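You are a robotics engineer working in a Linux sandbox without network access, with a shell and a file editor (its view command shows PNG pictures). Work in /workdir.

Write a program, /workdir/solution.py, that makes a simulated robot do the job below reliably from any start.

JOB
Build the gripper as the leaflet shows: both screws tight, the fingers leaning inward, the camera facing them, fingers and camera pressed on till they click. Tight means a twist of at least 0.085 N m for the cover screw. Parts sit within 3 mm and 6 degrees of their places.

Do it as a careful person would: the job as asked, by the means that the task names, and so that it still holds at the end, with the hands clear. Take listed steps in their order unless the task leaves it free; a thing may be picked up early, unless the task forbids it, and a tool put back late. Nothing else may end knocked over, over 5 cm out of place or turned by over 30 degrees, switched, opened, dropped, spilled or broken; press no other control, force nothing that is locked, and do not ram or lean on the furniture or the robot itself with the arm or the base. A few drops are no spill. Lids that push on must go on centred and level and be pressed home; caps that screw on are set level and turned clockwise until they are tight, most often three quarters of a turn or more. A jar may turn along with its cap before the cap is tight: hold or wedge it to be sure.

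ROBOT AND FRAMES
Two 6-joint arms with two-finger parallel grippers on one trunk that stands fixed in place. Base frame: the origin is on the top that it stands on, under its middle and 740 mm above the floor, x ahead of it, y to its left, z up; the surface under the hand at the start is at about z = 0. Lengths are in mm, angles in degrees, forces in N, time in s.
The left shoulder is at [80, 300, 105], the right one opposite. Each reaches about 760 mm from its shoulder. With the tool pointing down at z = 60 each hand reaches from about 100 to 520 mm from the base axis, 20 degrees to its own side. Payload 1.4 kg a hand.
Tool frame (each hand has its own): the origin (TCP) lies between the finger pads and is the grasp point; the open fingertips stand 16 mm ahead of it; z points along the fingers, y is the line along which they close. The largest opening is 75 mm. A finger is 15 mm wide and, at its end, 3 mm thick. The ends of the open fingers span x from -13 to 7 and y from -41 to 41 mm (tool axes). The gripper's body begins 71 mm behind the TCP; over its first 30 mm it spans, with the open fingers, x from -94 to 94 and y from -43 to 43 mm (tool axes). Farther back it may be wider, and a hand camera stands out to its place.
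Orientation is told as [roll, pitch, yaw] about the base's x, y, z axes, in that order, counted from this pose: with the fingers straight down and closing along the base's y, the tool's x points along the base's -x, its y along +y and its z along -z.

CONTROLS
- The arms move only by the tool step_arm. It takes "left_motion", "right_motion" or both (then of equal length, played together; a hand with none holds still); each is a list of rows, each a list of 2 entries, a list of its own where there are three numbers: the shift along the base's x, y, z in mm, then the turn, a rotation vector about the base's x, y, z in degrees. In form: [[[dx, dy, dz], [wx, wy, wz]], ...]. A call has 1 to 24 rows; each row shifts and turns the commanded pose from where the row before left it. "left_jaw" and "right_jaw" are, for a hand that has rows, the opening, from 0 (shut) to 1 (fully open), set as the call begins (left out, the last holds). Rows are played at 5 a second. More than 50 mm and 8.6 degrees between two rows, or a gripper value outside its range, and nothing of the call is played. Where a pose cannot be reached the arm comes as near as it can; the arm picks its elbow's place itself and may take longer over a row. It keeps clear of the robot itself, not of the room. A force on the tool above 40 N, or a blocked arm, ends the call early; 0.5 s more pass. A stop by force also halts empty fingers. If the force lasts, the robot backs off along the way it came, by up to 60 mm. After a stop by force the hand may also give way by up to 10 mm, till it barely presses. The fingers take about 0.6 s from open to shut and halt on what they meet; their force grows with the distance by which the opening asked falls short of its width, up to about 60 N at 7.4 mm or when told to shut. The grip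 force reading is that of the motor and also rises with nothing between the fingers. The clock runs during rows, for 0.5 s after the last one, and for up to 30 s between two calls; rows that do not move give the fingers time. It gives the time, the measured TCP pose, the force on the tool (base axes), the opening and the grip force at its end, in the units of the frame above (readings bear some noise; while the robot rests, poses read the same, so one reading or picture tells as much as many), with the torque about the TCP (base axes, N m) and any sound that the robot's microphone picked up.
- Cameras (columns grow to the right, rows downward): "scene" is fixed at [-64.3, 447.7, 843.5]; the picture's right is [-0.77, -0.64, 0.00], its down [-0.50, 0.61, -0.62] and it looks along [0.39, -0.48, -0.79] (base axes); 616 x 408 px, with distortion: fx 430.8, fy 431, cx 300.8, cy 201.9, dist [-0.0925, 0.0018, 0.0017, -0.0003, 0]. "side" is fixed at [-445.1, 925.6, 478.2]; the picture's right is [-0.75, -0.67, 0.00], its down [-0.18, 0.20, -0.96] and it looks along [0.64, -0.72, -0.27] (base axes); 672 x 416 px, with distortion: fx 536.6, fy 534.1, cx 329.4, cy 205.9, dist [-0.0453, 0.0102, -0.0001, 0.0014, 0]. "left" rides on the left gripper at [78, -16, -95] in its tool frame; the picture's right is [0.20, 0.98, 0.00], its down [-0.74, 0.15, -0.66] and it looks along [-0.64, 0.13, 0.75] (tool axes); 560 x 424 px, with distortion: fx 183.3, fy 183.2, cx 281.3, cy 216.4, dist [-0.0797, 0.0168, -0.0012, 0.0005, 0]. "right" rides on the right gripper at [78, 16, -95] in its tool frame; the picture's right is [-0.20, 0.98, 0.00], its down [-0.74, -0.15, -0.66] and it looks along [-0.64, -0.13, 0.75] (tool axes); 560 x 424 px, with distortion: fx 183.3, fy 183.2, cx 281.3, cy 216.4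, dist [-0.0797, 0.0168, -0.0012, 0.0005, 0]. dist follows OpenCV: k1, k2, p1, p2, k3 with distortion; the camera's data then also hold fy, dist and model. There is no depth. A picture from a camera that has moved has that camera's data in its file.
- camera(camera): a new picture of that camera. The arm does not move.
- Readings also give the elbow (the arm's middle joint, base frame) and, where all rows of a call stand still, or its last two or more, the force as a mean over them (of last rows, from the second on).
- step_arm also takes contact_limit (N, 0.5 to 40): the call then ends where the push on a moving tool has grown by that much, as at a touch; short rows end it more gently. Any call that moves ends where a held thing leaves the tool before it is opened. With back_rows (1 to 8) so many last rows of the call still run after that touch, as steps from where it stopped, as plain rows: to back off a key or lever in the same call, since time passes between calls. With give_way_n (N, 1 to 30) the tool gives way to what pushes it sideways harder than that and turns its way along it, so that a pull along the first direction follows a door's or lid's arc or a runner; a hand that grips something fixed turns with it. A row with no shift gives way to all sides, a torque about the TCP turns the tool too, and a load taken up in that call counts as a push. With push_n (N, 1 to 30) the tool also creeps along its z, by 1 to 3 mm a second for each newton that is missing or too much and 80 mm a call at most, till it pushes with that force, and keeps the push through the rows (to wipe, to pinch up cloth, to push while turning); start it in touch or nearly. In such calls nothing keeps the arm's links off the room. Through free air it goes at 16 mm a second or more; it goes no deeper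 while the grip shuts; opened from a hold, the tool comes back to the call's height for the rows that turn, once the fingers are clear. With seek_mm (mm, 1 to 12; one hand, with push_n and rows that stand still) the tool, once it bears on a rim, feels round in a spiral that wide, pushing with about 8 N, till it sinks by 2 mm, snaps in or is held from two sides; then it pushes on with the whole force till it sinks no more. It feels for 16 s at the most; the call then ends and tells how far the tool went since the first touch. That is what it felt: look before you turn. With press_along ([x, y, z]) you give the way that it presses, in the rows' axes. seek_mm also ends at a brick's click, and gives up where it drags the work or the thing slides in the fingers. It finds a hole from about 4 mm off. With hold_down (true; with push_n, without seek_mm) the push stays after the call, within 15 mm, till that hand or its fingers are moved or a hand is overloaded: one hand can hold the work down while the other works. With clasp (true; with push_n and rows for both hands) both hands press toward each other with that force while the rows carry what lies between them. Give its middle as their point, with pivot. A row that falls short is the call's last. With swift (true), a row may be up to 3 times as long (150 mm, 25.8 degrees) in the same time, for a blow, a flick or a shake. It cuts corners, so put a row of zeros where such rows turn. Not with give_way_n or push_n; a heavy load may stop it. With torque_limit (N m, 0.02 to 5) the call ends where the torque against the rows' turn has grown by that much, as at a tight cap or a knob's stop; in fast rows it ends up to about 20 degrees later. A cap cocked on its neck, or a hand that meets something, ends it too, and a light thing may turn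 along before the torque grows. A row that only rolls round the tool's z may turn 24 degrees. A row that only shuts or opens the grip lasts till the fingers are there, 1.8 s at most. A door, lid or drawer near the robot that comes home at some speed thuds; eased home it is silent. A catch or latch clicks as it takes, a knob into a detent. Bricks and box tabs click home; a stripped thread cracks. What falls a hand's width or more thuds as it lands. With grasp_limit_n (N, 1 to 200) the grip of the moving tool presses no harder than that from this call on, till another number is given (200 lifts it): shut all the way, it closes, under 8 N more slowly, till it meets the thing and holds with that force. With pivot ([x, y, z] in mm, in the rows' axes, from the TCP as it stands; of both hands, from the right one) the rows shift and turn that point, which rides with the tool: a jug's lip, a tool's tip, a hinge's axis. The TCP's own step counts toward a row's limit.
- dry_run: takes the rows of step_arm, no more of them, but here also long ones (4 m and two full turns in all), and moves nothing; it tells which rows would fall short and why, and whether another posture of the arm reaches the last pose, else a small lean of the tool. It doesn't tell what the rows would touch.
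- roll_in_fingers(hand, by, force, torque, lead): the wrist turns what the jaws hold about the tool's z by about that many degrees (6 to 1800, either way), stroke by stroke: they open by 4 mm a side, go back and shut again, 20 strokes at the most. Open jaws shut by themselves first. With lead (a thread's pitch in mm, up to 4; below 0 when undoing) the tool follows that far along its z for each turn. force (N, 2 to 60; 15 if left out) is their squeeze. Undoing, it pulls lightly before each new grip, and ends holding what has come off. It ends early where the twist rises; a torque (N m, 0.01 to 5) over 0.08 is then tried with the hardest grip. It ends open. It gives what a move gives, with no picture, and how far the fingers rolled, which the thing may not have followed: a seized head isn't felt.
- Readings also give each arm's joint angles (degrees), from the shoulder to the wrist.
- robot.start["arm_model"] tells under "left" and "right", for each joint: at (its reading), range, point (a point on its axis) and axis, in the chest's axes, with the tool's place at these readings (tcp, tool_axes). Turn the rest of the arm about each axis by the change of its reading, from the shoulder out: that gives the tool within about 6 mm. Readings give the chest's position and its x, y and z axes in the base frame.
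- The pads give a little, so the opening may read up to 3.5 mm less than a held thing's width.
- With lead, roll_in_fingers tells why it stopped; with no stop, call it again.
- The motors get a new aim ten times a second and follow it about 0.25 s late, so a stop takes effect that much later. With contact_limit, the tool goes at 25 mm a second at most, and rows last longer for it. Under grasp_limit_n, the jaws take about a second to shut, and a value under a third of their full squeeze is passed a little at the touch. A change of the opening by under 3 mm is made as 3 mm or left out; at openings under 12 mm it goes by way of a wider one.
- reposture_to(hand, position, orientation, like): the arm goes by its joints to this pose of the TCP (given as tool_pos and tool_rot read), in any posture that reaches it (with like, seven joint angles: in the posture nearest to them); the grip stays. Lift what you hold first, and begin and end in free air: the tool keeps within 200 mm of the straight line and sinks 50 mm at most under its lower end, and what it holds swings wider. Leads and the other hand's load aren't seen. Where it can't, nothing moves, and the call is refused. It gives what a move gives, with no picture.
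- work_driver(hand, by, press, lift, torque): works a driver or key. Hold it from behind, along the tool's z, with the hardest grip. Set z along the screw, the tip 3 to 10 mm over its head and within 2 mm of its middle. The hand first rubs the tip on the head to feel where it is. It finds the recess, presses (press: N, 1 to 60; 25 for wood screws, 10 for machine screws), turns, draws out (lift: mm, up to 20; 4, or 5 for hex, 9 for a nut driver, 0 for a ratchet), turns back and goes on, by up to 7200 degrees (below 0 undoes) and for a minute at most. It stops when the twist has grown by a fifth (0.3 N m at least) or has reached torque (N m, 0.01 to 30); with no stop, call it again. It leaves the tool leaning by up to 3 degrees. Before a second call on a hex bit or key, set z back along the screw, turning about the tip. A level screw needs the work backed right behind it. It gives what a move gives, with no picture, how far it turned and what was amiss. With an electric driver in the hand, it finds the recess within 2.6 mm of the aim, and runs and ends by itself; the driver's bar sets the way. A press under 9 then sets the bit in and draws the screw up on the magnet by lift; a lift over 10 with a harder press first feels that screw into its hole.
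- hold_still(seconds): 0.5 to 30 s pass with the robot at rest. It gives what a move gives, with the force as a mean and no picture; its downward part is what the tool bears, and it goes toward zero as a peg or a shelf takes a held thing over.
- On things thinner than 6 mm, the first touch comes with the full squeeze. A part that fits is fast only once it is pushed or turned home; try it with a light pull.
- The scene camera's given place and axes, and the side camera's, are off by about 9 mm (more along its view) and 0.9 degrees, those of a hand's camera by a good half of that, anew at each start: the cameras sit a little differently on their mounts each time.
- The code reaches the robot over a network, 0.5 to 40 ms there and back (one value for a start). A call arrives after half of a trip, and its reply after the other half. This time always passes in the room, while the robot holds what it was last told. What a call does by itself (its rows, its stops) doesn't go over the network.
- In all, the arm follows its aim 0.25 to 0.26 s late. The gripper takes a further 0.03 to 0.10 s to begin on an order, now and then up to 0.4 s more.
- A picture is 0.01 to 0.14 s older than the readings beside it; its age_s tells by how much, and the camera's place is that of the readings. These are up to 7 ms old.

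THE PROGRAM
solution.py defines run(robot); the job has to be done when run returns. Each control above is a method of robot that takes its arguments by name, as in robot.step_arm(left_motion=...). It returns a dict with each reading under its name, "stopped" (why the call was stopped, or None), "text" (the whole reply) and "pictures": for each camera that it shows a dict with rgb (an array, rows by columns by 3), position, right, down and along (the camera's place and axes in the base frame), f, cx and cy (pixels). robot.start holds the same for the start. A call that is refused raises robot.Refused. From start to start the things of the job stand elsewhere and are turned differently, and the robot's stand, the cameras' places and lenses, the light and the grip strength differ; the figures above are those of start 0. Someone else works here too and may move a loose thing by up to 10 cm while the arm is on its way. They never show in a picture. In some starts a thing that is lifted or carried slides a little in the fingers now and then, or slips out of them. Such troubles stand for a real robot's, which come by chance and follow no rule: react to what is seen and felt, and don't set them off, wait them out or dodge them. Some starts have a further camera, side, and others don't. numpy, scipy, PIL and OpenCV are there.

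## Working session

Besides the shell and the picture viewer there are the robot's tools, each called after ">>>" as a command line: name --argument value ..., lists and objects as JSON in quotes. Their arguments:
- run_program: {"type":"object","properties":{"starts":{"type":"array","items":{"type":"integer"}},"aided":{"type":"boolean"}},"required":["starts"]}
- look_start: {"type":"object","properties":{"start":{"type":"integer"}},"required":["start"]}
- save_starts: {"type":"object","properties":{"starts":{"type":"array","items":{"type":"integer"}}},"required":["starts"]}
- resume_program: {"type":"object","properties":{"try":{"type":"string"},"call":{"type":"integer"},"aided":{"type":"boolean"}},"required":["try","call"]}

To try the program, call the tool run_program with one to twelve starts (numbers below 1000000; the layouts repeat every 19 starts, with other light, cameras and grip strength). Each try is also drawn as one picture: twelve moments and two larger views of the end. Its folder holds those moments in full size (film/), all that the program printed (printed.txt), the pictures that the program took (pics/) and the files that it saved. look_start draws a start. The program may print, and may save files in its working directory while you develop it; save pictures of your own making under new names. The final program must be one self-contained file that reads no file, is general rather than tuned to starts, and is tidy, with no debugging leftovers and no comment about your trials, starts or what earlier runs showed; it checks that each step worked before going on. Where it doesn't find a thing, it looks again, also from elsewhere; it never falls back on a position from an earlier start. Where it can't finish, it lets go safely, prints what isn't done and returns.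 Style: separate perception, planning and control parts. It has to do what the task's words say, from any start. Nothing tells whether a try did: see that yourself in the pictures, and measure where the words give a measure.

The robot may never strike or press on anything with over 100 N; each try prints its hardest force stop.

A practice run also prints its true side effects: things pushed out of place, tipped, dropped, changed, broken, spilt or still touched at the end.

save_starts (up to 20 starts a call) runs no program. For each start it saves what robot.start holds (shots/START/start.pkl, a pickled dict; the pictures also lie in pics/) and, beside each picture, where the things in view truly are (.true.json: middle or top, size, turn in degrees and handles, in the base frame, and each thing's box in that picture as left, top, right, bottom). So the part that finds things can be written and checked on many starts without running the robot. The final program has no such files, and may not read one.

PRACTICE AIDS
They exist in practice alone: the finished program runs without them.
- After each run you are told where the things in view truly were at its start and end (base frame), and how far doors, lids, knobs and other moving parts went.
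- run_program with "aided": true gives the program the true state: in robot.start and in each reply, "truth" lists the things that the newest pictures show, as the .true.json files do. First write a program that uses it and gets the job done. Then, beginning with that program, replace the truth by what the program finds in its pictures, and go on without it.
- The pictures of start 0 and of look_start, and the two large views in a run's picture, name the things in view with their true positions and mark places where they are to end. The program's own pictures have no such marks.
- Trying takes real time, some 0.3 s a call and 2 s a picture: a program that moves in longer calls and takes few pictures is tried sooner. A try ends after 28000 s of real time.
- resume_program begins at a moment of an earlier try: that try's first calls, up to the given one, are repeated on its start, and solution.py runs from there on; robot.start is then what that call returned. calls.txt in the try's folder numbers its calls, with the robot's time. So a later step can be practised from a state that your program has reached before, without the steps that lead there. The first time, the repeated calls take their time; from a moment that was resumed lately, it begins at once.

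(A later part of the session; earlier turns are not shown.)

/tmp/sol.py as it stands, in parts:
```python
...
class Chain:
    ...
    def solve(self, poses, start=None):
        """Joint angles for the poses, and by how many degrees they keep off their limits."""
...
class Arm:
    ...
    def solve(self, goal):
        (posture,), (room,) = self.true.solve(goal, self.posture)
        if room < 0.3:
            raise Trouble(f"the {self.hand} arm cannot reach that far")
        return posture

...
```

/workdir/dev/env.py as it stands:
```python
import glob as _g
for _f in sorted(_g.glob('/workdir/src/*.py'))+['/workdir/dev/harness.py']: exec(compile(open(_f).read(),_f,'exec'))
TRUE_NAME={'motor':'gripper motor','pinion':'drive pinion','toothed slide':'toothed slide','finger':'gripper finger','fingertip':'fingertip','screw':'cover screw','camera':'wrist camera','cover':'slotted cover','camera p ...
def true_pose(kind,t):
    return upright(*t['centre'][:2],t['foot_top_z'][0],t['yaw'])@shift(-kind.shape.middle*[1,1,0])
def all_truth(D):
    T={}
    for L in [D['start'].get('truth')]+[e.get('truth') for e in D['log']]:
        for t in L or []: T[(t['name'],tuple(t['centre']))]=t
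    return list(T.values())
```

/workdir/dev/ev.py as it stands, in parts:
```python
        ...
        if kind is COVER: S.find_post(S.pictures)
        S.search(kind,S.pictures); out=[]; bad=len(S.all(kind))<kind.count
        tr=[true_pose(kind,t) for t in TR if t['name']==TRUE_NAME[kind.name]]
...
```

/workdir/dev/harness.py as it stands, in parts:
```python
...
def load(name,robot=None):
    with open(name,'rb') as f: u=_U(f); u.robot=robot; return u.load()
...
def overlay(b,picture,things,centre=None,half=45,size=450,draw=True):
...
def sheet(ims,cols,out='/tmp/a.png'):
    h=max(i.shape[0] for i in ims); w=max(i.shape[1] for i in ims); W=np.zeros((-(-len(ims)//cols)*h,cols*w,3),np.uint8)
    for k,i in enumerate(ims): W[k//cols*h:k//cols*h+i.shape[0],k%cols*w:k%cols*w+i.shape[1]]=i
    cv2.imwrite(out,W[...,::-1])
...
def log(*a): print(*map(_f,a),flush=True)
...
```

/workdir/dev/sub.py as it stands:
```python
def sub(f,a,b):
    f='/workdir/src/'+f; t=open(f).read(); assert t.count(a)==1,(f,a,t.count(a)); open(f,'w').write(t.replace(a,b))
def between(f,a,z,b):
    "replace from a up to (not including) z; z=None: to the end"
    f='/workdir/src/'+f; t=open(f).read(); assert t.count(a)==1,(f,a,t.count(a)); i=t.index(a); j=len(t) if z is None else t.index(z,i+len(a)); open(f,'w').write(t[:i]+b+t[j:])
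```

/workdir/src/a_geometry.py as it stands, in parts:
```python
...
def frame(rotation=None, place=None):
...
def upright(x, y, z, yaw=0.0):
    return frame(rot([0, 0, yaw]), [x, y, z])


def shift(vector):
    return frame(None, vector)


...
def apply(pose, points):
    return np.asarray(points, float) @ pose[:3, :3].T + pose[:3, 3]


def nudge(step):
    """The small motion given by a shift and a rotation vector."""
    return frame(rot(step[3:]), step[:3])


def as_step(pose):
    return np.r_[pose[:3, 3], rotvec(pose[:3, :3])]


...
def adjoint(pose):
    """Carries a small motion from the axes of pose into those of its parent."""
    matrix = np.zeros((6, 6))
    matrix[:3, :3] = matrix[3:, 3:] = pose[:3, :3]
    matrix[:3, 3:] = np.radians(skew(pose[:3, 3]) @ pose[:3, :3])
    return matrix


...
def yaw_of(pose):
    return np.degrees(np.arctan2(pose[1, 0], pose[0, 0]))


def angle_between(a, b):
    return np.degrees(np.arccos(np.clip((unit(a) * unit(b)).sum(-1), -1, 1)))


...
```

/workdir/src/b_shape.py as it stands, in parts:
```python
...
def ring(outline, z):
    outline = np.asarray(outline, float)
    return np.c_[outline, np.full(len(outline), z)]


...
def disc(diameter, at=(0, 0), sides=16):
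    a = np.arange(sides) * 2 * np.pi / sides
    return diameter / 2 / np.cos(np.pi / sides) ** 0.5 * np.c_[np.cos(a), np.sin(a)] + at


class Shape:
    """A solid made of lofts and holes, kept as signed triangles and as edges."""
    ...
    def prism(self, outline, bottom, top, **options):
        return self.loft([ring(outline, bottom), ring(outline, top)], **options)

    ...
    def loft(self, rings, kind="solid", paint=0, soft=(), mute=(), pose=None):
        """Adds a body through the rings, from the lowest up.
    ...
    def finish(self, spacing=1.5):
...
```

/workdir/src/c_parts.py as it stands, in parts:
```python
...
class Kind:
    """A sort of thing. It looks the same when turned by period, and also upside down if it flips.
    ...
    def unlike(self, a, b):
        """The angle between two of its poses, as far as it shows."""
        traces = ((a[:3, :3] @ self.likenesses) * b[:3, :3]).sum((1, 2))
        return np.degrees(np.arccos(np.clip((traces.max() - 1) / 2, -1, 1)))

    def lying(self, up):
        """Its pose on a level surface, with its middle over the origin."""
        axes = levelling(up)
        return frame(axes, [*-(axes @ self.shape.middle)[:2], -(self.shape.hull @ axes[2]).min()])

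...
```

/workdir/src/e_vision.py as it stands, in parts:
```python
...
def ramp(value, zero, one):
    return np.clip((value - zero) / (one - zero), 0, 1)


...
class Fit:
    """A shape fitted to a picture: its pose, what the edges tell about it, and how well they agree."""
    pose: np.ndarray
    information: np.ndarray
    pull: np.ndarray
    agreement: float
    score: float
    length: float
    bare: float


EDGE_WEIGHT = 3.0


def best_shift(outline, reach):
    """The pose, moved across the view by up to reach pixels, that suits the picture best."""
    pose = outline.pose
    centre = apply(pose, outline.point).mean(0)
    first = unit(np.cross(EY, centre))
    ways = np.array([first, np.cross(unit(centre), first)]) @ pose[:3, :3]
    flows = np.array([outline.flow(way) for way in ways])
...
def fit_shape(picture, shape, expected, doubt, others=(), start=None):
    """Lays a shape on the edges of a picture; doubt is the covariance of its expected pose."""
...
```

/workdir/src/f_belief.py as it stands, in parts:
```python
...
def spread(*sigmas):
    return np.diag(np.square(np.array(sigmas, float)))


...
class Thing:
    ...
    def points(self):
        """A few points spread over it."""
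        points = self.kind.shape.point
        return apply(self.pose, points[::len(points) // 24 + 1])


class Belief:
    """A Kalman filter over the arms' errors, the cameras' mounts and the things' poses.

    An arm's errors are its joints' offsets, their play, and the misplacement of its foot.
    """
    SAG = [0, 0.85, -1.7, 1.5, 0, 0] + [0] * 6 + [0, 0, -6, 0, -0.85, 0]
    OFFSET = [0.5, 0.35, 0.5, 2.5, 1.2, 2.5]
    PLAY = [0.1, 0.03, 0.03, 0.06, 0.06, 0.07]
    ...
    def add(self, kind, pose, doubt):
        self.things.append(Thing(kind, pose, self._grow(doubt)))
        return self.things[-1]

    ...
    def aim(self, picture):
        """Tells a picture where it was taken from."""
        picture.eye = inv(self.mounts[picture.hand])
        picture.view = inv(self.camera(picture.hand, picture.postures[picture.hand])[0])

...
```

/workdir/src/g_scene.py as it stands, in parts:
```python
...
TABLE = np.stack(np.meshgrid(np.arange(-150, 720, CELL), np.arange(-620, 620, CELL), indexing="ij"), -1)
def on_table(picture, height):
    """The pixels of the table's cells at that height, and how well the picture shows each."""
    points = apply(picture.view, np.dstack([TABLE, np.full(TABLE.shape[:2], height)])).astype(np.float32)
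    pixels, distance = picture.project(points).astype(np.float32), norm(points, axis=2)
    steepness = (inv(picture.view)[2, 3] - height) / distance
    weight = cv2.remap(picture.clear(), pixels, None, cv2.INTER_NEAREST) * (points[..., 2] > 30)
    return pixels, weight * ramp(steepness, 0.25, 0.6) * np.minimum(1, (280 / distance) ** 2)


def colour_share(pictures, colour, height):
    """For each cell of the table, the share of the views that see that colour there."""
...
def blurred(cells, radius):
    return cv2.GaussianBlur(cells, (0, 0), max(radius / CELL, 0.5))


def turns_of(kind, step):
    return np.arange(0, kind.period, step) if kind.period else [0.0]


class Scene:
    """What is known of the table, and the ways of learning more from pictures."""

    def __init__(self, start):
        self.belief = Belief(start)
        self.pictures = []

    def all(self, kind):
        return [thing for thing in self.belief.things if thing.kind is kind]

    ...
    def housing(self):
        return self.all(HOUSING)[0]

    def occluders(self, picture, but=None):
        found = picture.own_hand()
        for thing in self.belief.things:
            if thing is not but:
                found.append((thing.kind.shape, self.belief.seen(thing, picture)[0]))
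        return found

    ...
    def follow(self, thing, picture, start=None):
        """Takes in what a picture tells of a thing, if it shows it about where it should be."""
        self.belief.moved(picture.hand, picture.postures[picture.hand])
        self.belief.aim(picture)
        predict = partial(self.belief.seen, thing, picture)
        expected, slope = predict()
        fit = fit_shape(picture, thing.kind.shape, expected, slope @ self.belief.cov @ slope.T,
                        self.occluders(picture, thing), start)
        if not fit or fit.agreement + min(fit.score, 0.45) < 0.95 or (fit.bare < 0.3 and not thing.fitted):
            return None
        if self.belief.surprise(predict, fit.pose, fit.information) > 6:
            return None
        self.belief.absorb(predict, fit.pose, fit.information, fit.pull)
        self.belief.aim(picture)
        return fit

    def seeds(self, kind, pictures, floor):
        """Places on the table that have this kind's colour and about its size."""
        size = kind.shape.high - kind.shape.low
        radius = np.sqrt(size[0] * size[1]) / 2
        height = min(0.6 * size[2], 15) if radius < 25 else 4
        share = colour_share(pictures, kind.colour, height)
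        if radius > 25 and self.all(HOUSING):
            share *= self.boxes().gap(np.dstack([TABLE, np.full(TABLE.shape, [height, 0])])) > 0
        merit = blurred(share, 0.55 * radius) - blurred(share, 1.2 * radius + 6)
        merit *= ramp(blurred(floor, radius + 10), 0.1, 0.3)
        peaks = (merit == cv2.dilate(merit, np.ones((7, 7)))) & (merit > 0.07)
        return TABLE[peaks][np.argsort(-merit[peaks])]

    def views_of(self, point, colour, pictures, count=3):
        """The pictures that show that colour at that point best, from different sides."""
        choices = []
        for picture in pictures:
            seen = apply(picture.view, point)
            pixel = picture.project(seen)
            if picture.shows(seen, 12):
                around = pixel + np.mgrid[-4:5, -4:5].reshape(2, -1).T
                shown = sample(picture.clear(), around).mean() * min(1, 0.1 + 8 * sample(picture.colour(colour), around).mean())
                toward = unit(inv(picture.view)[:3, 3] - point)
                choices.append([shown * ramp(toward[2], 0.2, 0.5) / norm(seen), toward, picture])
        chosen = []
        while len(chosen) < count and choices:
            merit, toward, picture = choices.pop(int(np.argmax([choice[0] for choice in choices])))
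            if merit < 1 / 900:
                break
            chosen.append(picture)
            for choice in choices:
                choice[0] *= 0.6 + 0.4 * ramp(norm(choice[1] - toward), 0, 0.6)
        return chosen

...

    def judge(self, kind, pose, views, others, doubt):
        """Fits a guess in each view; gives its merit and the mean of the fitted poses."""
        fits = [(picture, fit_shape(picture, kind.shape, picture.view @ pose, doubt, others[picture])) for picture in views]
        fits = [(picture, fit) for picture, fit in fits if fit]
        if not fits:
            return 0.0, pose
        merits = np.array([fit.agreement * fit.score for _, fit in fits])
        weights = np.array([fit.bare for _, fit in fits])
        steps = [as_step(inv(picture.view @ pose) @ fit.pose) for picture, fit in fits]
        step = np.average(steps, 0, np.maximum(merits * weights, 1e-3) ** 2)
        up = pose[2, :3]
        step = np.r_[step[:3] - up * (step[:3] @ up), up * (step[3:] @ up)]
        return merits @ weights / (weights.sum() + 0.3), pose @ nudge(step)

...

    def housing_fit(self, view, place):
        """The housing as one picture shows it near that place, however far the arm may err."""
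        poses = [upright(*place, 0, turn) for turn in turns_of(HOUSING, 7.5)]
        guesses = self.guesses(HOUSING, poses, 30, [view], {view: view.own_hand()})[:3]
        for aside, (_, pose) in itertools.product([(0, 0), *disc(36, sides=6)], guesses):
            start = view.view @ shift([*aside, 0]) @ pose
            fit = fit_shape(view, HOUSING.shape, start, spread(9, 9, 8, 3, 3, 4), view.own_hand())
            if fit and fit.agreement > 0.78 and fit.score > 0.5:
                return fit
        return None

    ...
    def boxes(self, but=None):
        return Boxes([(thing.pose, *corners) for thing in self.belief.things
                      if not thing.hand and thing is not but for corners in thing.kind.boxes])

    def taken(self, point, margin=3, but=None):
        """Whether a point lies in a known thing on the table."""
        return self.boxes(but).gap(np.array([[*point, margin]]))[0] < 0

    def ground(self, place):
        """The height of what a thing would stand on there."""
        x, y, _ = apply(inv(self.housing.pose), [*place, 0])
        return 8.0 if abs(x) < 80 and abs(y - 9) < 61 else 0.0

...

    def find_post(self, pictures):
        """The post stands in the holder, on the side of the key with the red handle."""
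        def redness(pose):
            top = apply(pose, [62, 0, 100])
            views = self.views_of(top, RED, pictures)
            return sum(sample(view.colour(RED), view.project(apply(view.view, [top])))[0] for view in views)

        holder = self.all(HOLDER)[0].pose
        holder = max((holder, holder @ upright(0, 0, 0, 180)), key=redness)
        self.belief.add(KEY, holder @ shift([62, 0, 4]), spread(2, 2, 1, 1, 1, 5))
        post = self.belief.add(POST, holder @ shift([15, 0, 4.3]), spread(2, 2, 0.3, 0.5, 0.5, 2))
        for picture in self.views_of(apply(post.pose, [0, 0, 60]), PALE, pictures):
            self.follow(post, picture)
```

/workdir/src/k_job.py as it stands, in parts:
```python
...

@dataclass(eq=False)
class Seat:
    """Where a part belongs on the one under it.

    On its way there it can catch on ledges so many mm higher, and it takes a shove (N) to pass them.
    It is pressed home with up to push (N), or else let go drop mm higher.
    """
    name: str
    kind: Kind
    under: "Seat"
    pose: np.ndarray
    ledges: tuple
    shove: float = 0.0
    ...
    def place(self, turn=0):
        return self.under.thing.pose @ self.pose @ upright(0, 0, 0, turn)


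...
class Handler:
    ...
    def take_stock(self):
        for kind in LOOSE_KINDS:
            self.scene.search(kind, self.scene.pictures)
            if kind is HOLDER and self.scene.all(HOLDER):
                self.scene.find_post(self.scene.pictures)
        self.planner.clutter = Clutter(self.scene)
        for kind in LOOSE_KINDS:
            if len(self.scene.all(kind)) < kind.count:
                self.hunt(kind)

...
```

View /tmp/b.png

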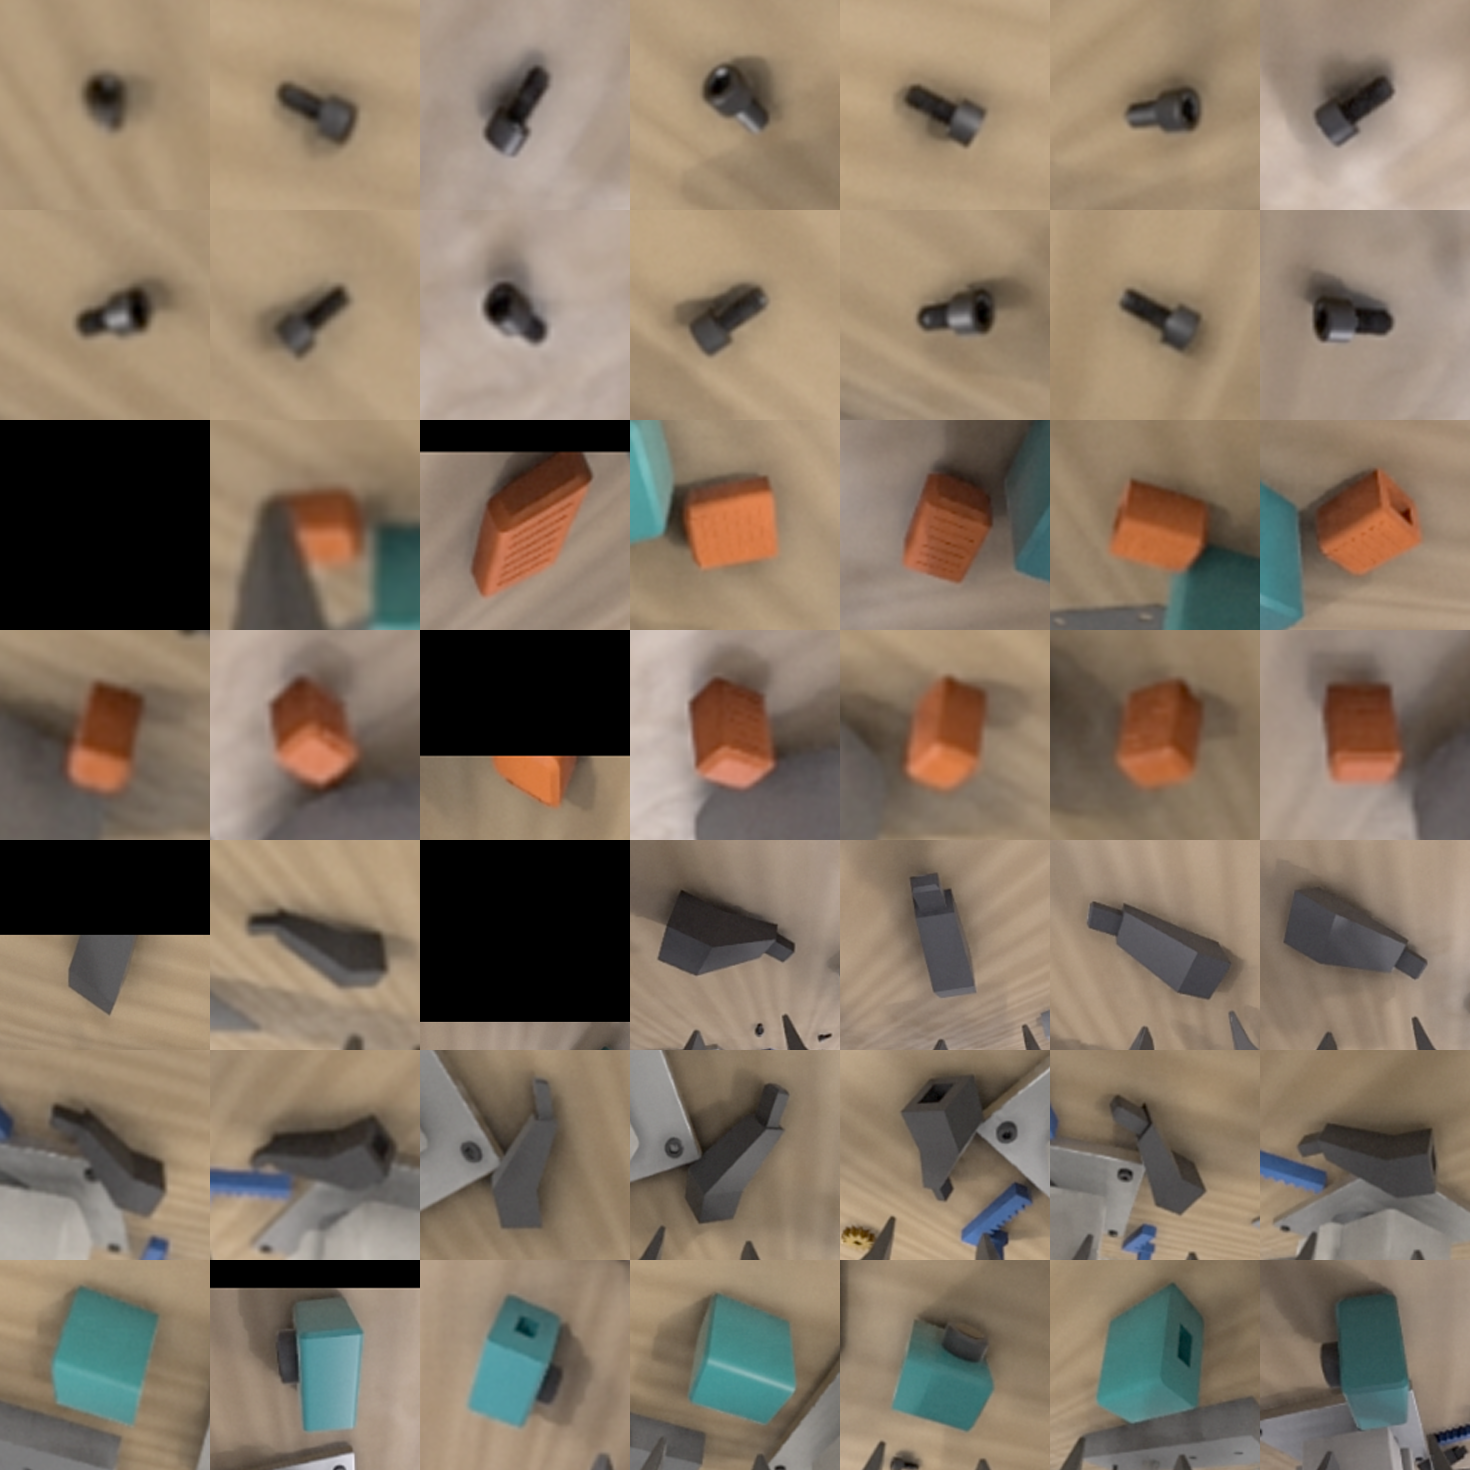

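View /tmp/a.png

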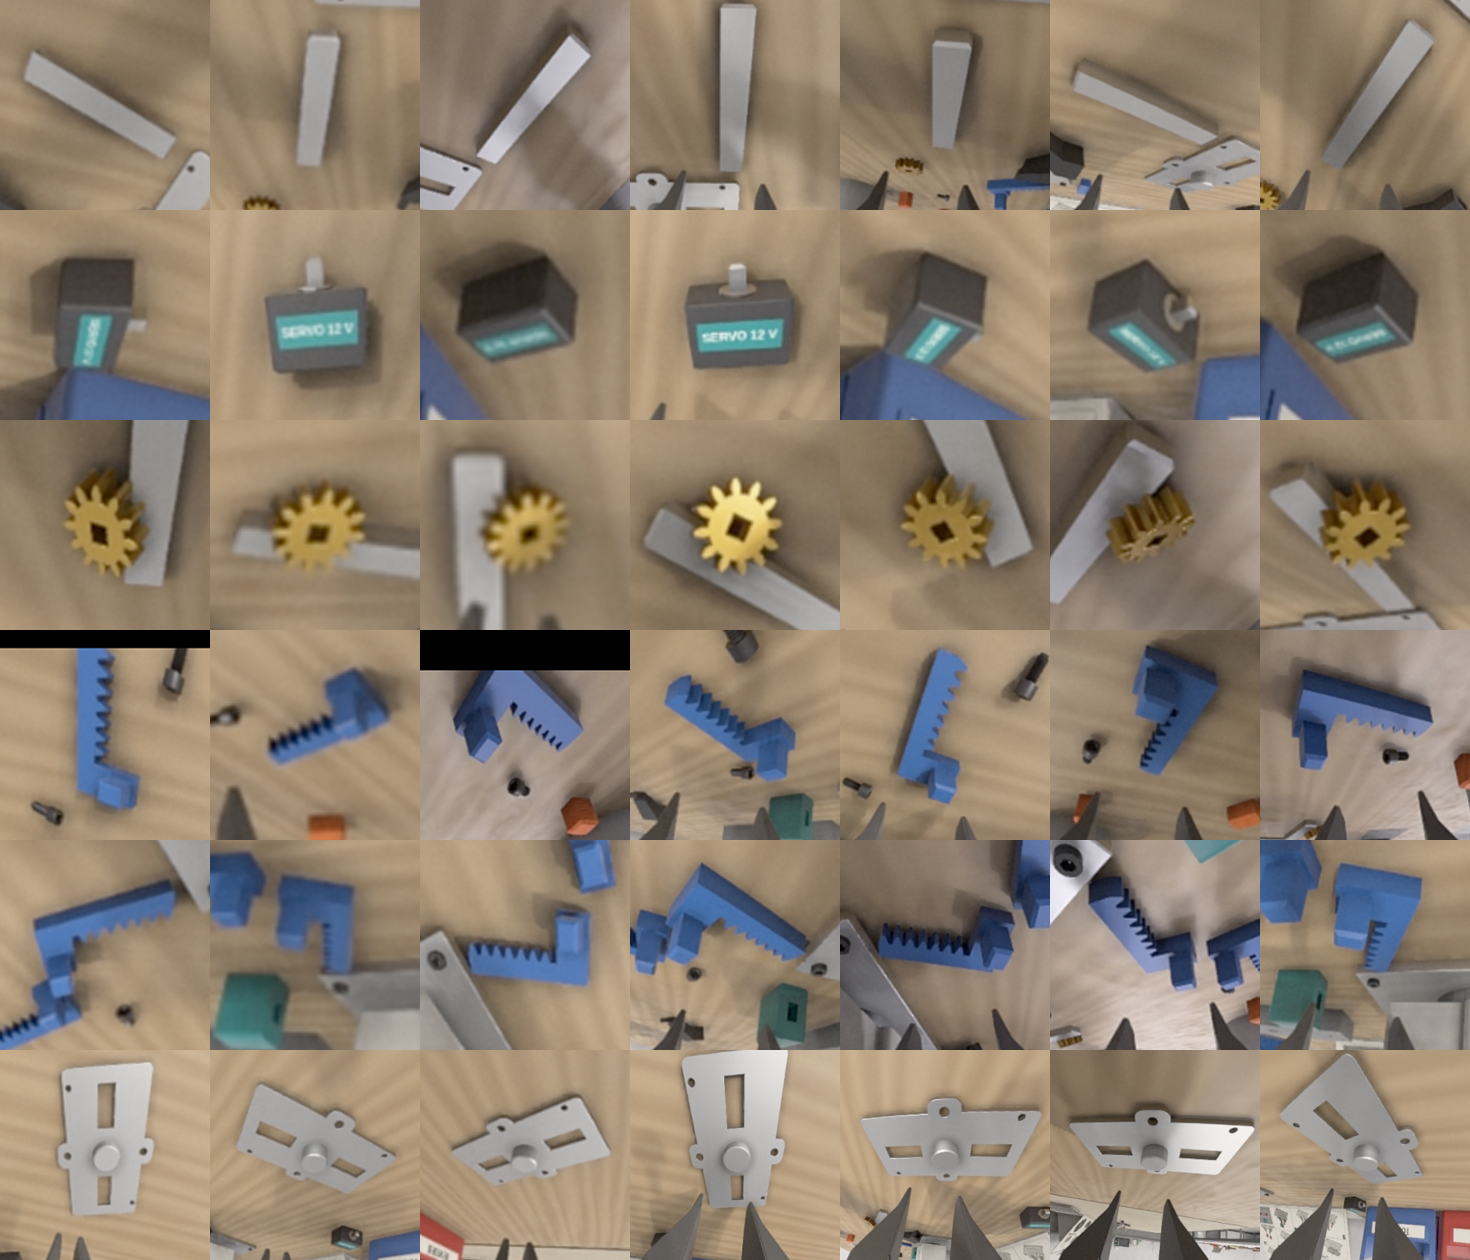

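```bash
cd /workdir/dev; python - <<'E'
from sub import *
sub('f_belief.py','''@dataclass(eq=False)
class Thing:''','''def level_spread(kind, pose, *sigmas):
    """The covariance of a thing's pose, given for its middle along and about the level and the upright axes."""
    into = adjoint(frame(pose[:3, :3].T, kind.shape.middle))
    return into @ spread(*sigmas) @ into.T


@dataclass(eq=False)
class Thing:''')
sub('f_belief.py','''        return apply(self.pose, points[::len(points) // 24 + 1])
''','''        return apply(self.pose, points[::len(points) // 24 + 1])

    @property
    def middle(self):
        return apply(self.pose, self.kind.shape.middle)

    @property
    def up(self):
        return self.pose[2, :3]
''')
sub('g_scene.py','''np.dstack([TABLE, np.full(TABLE.shape[:2], height)])''','''np.dstack([TABLE, np.broadcast_to(height, TABLE.shape[:2])])''')
between('g_scene.py','    def seeds(self','    def views_of','''    def seeds(self, kind, pictures, floor, ground=0.0):
        """Places that have this kind's colour and about its size, and around which there is floor."""
        size = kind.shape.high - kind.shape.low
        radius = np.sqrt(size[0] * size[1]) / 2
        height = ground + (min(0.6 * size[2], 15) if radius < 25 and kind is not POST else 4)
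        share = colour_share(pictures, kind.colour, height)
        if kind.colour == PALE and self.all(HOUSING) and kind is not HOUSING:
            share *= self.boxes().gap(np.dstack([TABLE, np.full(TABLE.shape, [4, 0])])) > 0
        merit = blurred(share, 0.55 * radius) - blurred(share, 1.2 * radius + 6)
        merit *= ramp(blurred(floor, radius + 10), 0.1, 0.3)
        peaks = (merit == cv2.dilate(merit, np.ones((7, 7)))) & (merit > 0.07)
        return TABLE[peaks][np.argsort(-merit[peaks])]

''')
between('g_scene.py','    def judge(self','    def housing_fit','''    def judge(self, kind, pose, views, others, doubts):
        """Fits a guess to all the views, once for each doubt; gives its merit, its weight of evidence and its new pose."""
        for sigmas in doubts:
            doubt = level_spread(kind, pose, *sigmas)
            fits = {view: fit_shape(view, kind.shape, view.view @ pose, doubt, others[view]) for view in views}
            fits = {view: fit for view, fit in fits.items() if fit}
            information, pull = np.linalg.inv(doubt), np.zeros(6)
            for view, fit in fits.items():
                trust = np.linalg.inv(np.eye(6) / max(fit.merit * fit.bare, 1e-3) + fit.information @ AIM_DOUBT)
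                information = information + trust @ fit.information
                pull = pull + trust @ (fit.pull + fit.information @ as_step(inv(view.view @ pose) @ fit.pose))
            pose = pose @ nudge(np.linalg.solve(information, pull))
        merit = sum(fit.merit * fit.bare for fit in fits.values()) / (sum(fit.bare for fit in fits.values()) + 0.3)
        return Sighting(pose, merit, merit * sum(fit.agreement * fit.length for fit in fits.values()) ** 0.4)

    def identify(self, kind, place, pictures, rests, doubts, count=3):
        """The likeliest pose of such a thing, lying in one of the rests near that place."""
        shape, large = kind.shape, kind.shape.radius > 60
        views = self.views_of(place + min(shape.middle[2], 14) * EZ, kind.colour, pictures, count)
        if not views:
            return Sighting(shift(place), 0, 0)
        others = {picture: self.occluders(picture) for picture in views}
        step = 7.5 if large or kind is PINION else 15
        poses = [upright(*place, turn) @ kind.lying(up) for up in rests
                 for turn in (turns_of(kind, step) if abs(up[2]) > 0.99 else range(0, 360, 15))]
        for reach in (30, 30, 10) if large else (30, 8) if kind is POST else (4 + 0.25 * shape.radius,):
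            guesses = self.guesses(kind, poses, reach, views, others)
            poses = [pose for _, pose in guesses[:4 + 4 * len(rests)]]
        chosen = []
        for score, pose in guesses:
            if len(chosen) < 2 + len(rests) and score > max(0.08, 0.6 * guesses[0][0]) and all(
                    kind.unlike(pose, other) > 35 for other in chosen):
                chosen.append(pose)
        found = [self.judge(kind, pose, views, others, doubts) for pose in chosen]
        self.found = found  # dev
        return max(found, key=lambda sighting: sighting.evidence, default=Sighting(shift(place), 0, 0))

''')
sub('g_scene.py','''class Scene:''','''@dataclass
class Sighting:
    """A pose that a thing may have, how well the pictures agree with it, and how much of them it explains."""
    pose: np.ndarray
    merit: float
    evidence: float


AIM_DOUBT = spread(0.5, 0.5, 0.5, 0.3, 0.3, 0.3)


class Scene:''')
sub('e_vision.py','''    bare: float

''','''    bare: float

    @property
    def merit(self):
        return self.agreement * self.score

    @property
    def quality(self):
        """From 0.95 on, the picture can be taken to show the shape there."""
        return self.agreement + min(self.score, 0.45)

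''')
sub('g_scene.py','fit.agreement + min(fit.score, 0.45) < 0.95','fit.quality < 0.95')
between('g_scene.py','    def ground(self','    def find_post','''    def ground(self, places, bearers):
        """The height of what a thing would lie on at each of the places, if those kinds can bear it."""
        height = np.zeros(places.shape[:-1])
        for thing in self.belief.things:
            if thing.kind in bearers and not thing.hand and thing.up[2] > 0.99:
                local = (places - thing.pose[:2, 3]) @ thing.pose[:2, :2]
                for low, high in thing.kind.boxes:
                    over = ((local > low[:2]) & (local < high[:2])).all(-1) & (np.prod((high - low)[:2]) > 410)
                    height = np.where(over, np.maximum(height, thing.pose[2, 3] + high[2]), height)
        return height

    def admit(self, kind, pose, pictures, sigmas):
        """Adds a thing, and takes in what the pictures tell of it."""
        thing = self.belief.add(kind, pose, level_spread(kind, pose, *sigmas))
        for picture in self.views_of(apply(pose, kind.boxes[0].mean(0)), kind.colour, pictures, 4):
            self.follow(thing, picture)
        return thing

    def search(self, kind):
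        """Adds the things of this kind that stand on the table or on the housing's plate."""
        floor = colour_share(self.pictures, WOOD, 0)
        if kind is SCREW:
            floor[norm(TABLE - self.housing.pose[:2, 3], axis=2) < 100] = 1
        seeds = self.seeds(kind, self.pictures, floor)
        places = [place for place in np.c_[seeds, np.minimum(self.ground(seeds, [HOUSING]), 8)] if not self.taken(place + 3 * EZ, 0)]
        doubt = (4, 4, 1, 0.3, 0.3, 4) if kind.shape.radius > 60 else (1.5, 1.5, 1, 0.3, 0.3, 6)
        found = [self.identify(kind, place, self.pictures, [EZ], [doubt]) for place in places[:40 if kind is SCREW else 8]]
        self.debug = [(round(s.merit, 2), s.pose[:2, 3].round().tolist()) for s in found]
        for sighting in sorted(found, key=lambda sighting: -sighting.merit):
            pose = upright(*sighting.pose[:2, 3], 8 * (sighting.pose[2, 3] > 4), yaw_of(sighting.pose))
            if sighting.merit > (0.12 if kind is PINION else 0.2) and len(self.all(kind)) < kind.count and not self.taken(
                    apply(pose, kind.boxes[0].mean(0)), 0):
                self.admit(kind, pose, self.pictures, (3, 3, 0.1, 0.1, 0.1, 5))

    def bearers(self, kind):
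        return [HOUSING] + [other for other in (HOLDER, COVER, RACK) if other is not kind]

    def suspects(self, kind, pictures, cleared):
        """Where a thing of this kind may lie in any way, the likeliest first, apart from the cleared places."""
        ground = self.ground(TABLE, self.bearers(kind))
        seeds = self.seeds(kind, pictures, np.maximum(colour_share(pictures, WOOD, 0), ground > 0), ground)
        places = [place for place in np.c_[seeds, self.ground(seeds, self.bearers(kind))]
                  if not self.taken(place + 3 * EZ, 0) and all(norm(place[:2] - old[:2]) > 15 for old in cleared)]
        found = [self.identify(kind, place, pictures, kind.rests, [(2, 2, 2, 5, 5, 6)]) for place in places[:20 if kind is SCREW else 5]]
        return sorted((sighting for sighting in found if sighting.merit > 0.1), key=lambda sighting: -sighting.merit)

    def recognise(self, kind, middle, pictures):
        """How a thing that is thought to have its middle there lies, by pictures from close by."""
        around = middle[:2] + np.vstack([[0, 0], disc(12, sides=6)])
        grounds = np.unique(self.ground(around, self.bearers(kind)).round())
        doubts = [(3, 3, 3, 10, 10, 8), (1.5, 1.5, 1.5, 5, 5, 4), (0.7, 0.7, 0.7, 1.5, 1.5, 1.5)]
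        found = [self.identify(kind, np.r_[middle[:2], ground], pictures, kind.rests, doubts, 5) for ground in grounds]
        return max(found, key=lambda sighting: sighting.evidence)

''')
sub('k_job.py','''            self.scene.search(kind, self.scene.pictures)
            if kind is HOLDER''','''            self.scene.search(kind)
            if kind is HOLDER''')
E
sed -i 's/S.search(kind,S.pictures)/S.search(kind)/' ev.py
cat > t22.py <<'E'
from env import *
D=load(sys.argv[1]); ims=[]
S=Scene.__new__(Scene); b=type('B',(),{})(); b.scene=S
for i in map(int,sys.argv[2:]) if sys.argv[2:] else range(len(D)):
    kind,near,far,close,t,B=D[i]; S.belief=b.belief=B
    if not t: continue
    for p in far+close: B.aim(p)
    t0=time.time(); su=S.suspects(kind,far,[]); c=np.array(t['centre'])
    log(i,kind.name,'far',[(s.merit,int(norm(apply(s.pose,kind.shape.middle)-c))) for s in su],time.time()-t0)
    good=[s for s in su if norm(apply(s.pose,kind.shape.middle)-c)<25]
    t0=time.time(); r=S.recognise(kind,apply(good[0].pose,kind.shape.middle) if good else c+[3,-3,0],close)
    log('   close',r.merit,apply(r.pose,kind.shape.middle)-c,'tilt',t['tilt'],angle_between(r.pose[2,:3],EZ),'|',[(s.merit,s.evidence,int(kind.unlike(s.pose,r.pose))) for s in sorted(S.found,key=lambda s:-s.evidence)[:5]],time.time()-t0)
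    th=B.add(kind,r.pose,np.eye(6)); ims+=[overlay(b,p,[th],half=kind.shape.radius+8,size=200) for p in close]
sheet(ims,8)
E
python t22.py ../runs/035_start0/drops.pkl
```

```text
0 screw far ((0.45,2),(0.34,266),(0.24,103),(0.22,222),(0.21,181),(0.18,212),(0.14,197),(0.14,206),(0.14,89),(0.13,149),(0.13,335),(0.12,173)) 4.40
   close 0.39 [2.28 0.34 1.04] tilt 78 76.81 | ((0.39,3.71,0)) 0.66
1 screw far ((0.47,1),(0.21,201),(0.20,183),(0.18,250),(0.16,286),(0.15,270),(0.14,137),(0.14,242),(0.12,180),(0.11,292)) 2.86
   close 0.35 [1.18 -0.08 0.31] tilt 78 76.20 | ((0.35,3.31,0)) 0.75
2 fingertip far ((0.72,1)) 1.11
   close 0.68 [0.19 -0.72 0.68] tilt 90 89.56 | ((0.68,8.73,0),(0.55,6.38,179),(0.43,4.94,79),(0.33,3.53,179)) 2.17
3 fingertip far ((0.68,1)) 1.42
   close 0.79 [1.74 0.16 0.47] tilt 0 0.24 | ((0.79,8.00,0),(0.61,6.92,179),(0.29,2.90,178),(0.34,2.76,55),(0.34,2.72,73)) 2.45
4 finger far ((0.64,0),(0.12,114)) 4.84
   close 0.67 [0.28 -0.56 0.53] tilt 73 73.11 | ((0.67,13.08,0),(0.12,1.63,176),(0.07,0.78,88),(0.07,0.78,107)) 2.85
5 finger far ((0.39,2),(0.16,276)) 5.40
   close 0.51 [0.80 0.11 0.82] tilt 86 86.14 | ((0.51,9.55,0),(0.09,1.10,65),(0.07,0.81,107),(0.05,0.65,104),(0.04,0.46,158)) 4.61
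6 camera far ((0.67,0)) 3.26
   close 0.72 [0.03 0.97 0.18] tilt 90 89.88 | ((0.72,12.57,0),(0.51,8.64,179),(0.50,7.82,179),(0.42,6.51,179)) 4.64
7 camera post far ((0.64,1),(0.64,1),(0.18,376),(0.18,376)) 4.15
   close 0.77 [1.42 -0.55 0.77] tilt 90 89.83 | ((0.77,14.40,0),(0.79,14.25,179)) 1.85
8 motor far ((0.57,2),(0.14,213),(0.14,267),(0.12,252)) 3.16
   close 0.48 [0.77 1.25 1.18] tilt 90 90.94 | ((0.48,7.02,0),(0.38,5.23,179),(0.21,2.86,93)) 2.25
9 pinion far () 1.62
   close 0.37 [0.98 0.69 0.47] tilt 154 24.42 | ((0.37,6.60,0),(0.05,0.71,90),(0.04,0.52,88),(0.04,0.50,65),(0.03,0.38,69)) 3.27
10 toothed slide far ((0.43,0),(0.12,496)) 3.43
   close 0.47 [-0.51 0.57 0.62] tilt 0 0.15 | ((0.47,8.35,0),(0.08,0.81,99)) 1.41
11 toothed slide far ((0.50,2)) 1.83
   close 0.49 [0.79 0.25 0.88] tilt 0 0.27 | ((0.49,10.26,0)) 1.88
12 cover far ((0.71,1)) 2.85
   close 0.56 [0.19 1.51 0.73] tilt 0 0.57 | ((0.56,16.09,0)) 1.63
```

View /tmp/a.png

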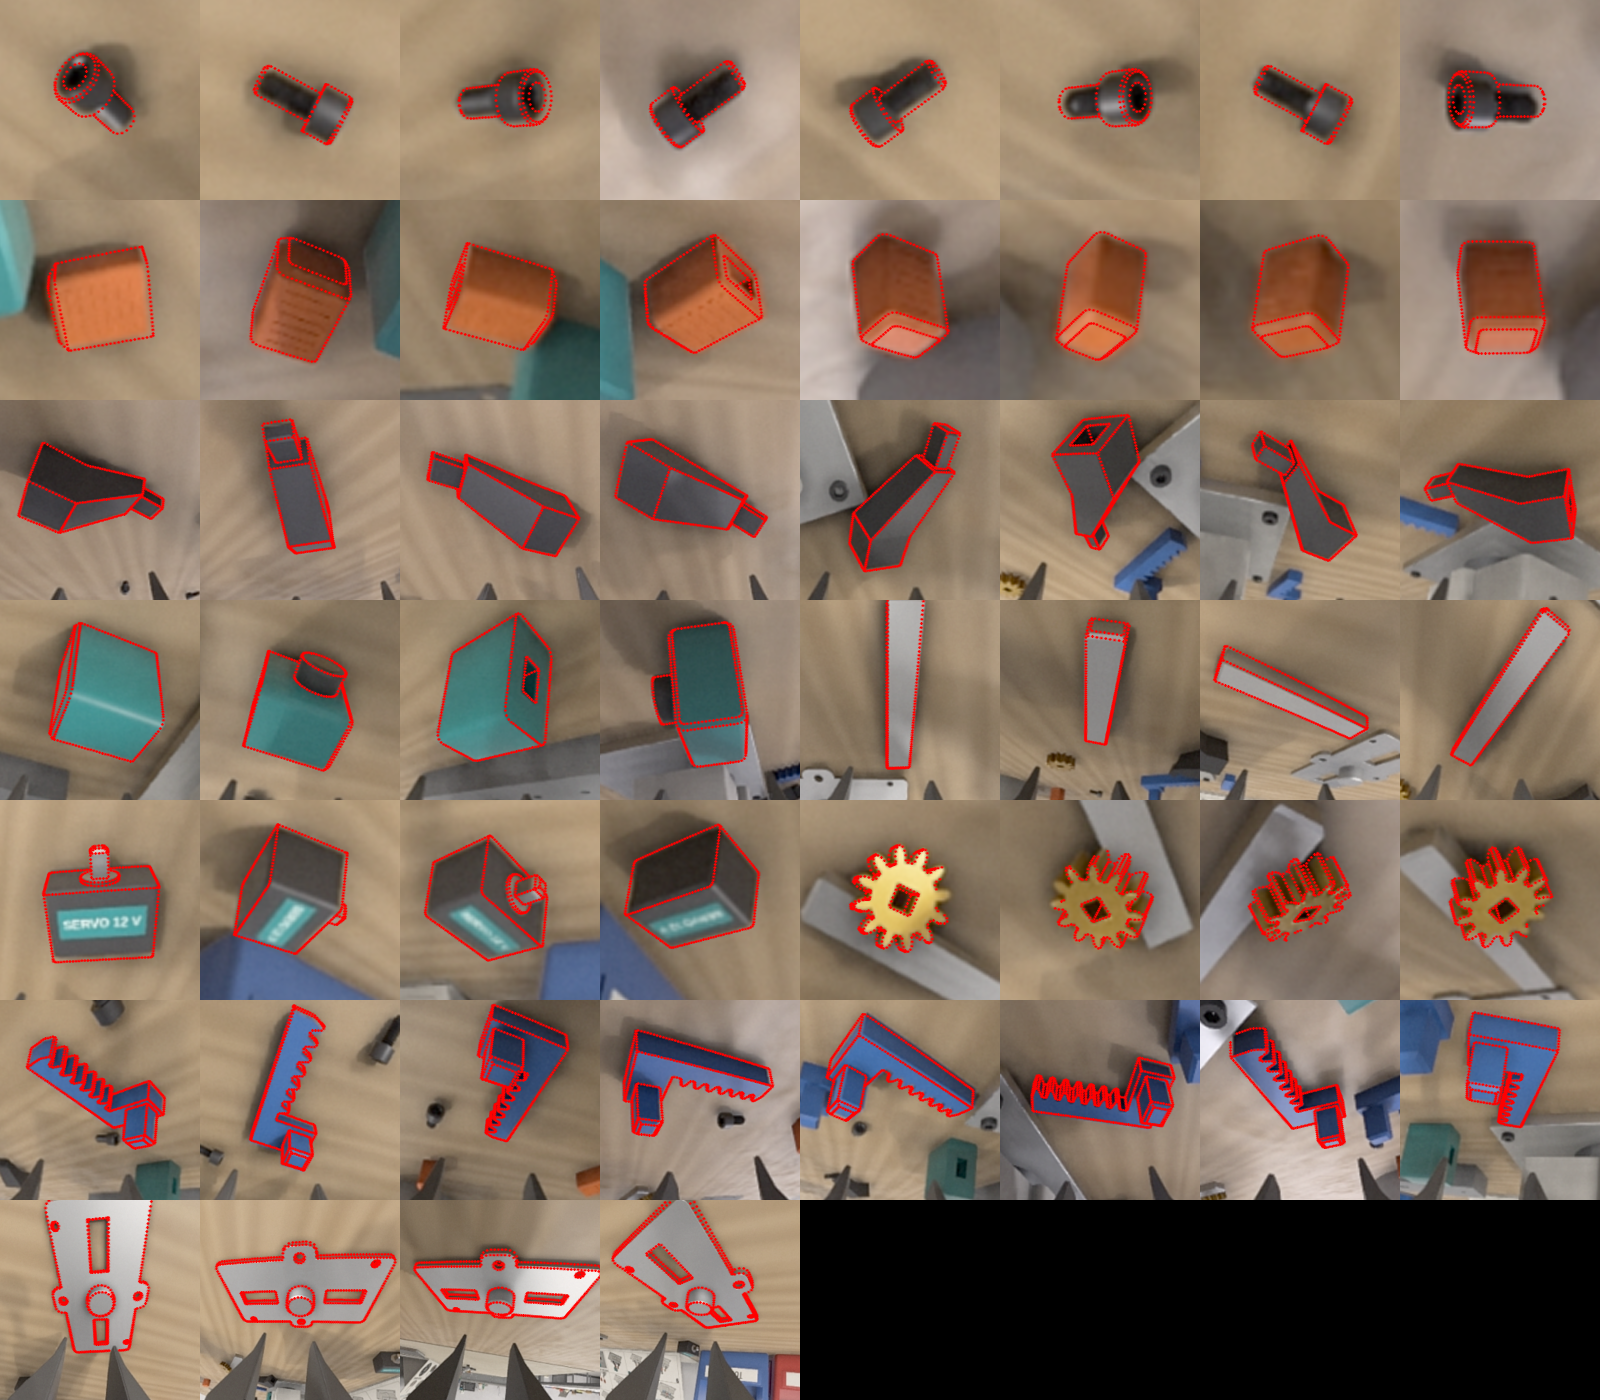

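```bash
cd /workdir/dev; cat > t23.py <<'E'
from env import *
D=load('../runs/035_start0/drops.pkl'); ims=[]
S=Scene.__new__(Scene); b=type('B',(),{})(); b.scene=S
kind,near,far,close,t,B=D[7]; S.belief=b.belief=B
for p in far+close: B.aim(p)
r=S.recognise(kind,np.array(t['centre']),close); th=B.add(kind,r.pose,np.eye(6))
for z in (2,83): ims+=[overlay(b,p,[th],centre=apply(r.pose,[0,0,z]),half=14,size=220,draw=False) for p in close+far[1:]]
sheet(ims,6)
def shp(ds,dh,z0,z1,z2):
    shape = Shape().loft([ring(disc(d), z) for d, z in ((ds-1, z0), (ds, z0+0.6), (ds, z1))], paint=BLACK, soft=(0, 1, 2))
    shape.loft([ring(disc(d), z) for d, z in ((dh, z1), (dh, z2-.5), (dh-.9, z2))], paint=BLACK, soft=(1, 2))
    return shape.prism(disc(5.2), 15, z2, kind="pocket", paint=BLACK, mute=(0,), soft=(1,)).finish(0.8)
P=[]
for i in (0,1):
    kind,near,far,close,t,B=D[i]; S.belief=B
    for p in far+close: B.aim(p)
    P.append((B,close,S.recognise(kind,np.array(t['centre']),close).pose))
for a in [(5.9,9.9,0,12,18),(5.5,9.9,0,12,18),(5.1,9.9,0,12,18),(4.8,9.9,0,12,18),(5.1,9.6,0,12,18),(5.1,9.3,0,12,18),(5.1,9.6,0.3,12,17.8),(5.1,9.6,0.3,12.3,17.8),(4.8,9.3,0.3,12.3,17.7)]:
    k=Kind('s',shp(*a),BLACK,0,SCREW.boxes); out=[]
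    for B,close,pose in P:
        S.belief=B; out.append(S.judge(k,pose,close,{p:S.occluders(p) for p in close},[(1,1,1,3,3,3),(.7,.7,.7,1.5,1.5,1.5)]).merit)
    log(a,out)
E
python t23.py; cat t17.py t18.py | head -70
```

```text
(5.90,9.90,0,12,18) (0.39,0.35)
(5.50,9.90,0,12,18) (0.40,0.38)
(5.10,9.90,0,12,18) (0.44,0.41)
(4.80,9.90,0,12,18) (0.43,0.41)
(5.10,9.60,0,12,18) (0.52,0.49)
(5.10,9.30,0,12,18) (0.55,0.52)
(5.10,9.60,0.30,12,17.80) (0.54,0.51)
(5.10,9.60,0.30,12.30,17.80) (0.52,0.49)
(4.80,9.30,0.30,12.30,17.70) (0.49,0.48)
from ev import *
import collections
R=type('R',(),dict(start=None,Refused=None)); rows=collections.defaultdict(list); DS=[]
for f in sorted(glob.glob('/workdir/runs/03[23]_start*/ck_*.pkl')):
    name=f.split('ck_')[1][:-4]
    if name in('survey','stock','lost'): continue
    b=resume(R,f); S=b.scene; pic=b.picture; S.belief.aim(pic)
    for t in S.belief.things:
        if t.kind is KEY: continue
        e,sl=S.belief.seen(t,pic)
        if norm(apply(e,t.kind.shape.middle))>260: continue
        occ=[(None,p) if i<3 else (o.kind,p) for i,((sh,p),o) in enumerate(zip(S.occluders(pic,t),[0,0,0]+[o for o in S.belief.things if o is not t]))]
        DS.append(dict(f=f,pic=pic,kind=t.kind,e=e,doubt=sl@S.belief.cov@sl.T,occ=occ[3:],fitted=t.fitted))
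save(DS,'/tmp/ds0.pkl'); print(len(DS))
from ev import *
import collections
DS=load('/tmp/ds0.pkl'); rows=collections.defaultdict(list); rng=np.random.default_rng(0)
for d in DS:
    pic=d['pic']; occ=pic.own_hand()+[(k.shape,p) for k,p in d['occ']]
    fit=fit_shape(pic,d['kind'].shape,d['e'],d['doubt']+spread(1,1,.5,.5,.5,1),occ)
    if not fit or fit.bare<.3: continue
    a=rng.uniform(0,6.3); r=d['kind'].shape.radius*1.2+8
    neg=fit_shape(pic,d['kind'].shape,d['e']@shift([r*np.cos(a),r*np.sin(a),0]),d['doubt']+spread(2,2,.5,.5,.5,3),occ)
    rows[d['kind'].name,d['fitted']].append((fit.agreement,fit.score,*((neg.agreement,neg.score) if neg and neg.bare>.3 else (0,0))))
for k,v in sorted(rows.items()):
    v=np.array(v); print(k,len(v),'agr',np.percentile(v[:,0],[0,10,50]),'score',np.percentile(v[:,1],[0,10,50]),'| neg agr',np.percentile(v[:,2],[90,100]),'score',np.percentile(v[:,3],[90,100]))
```

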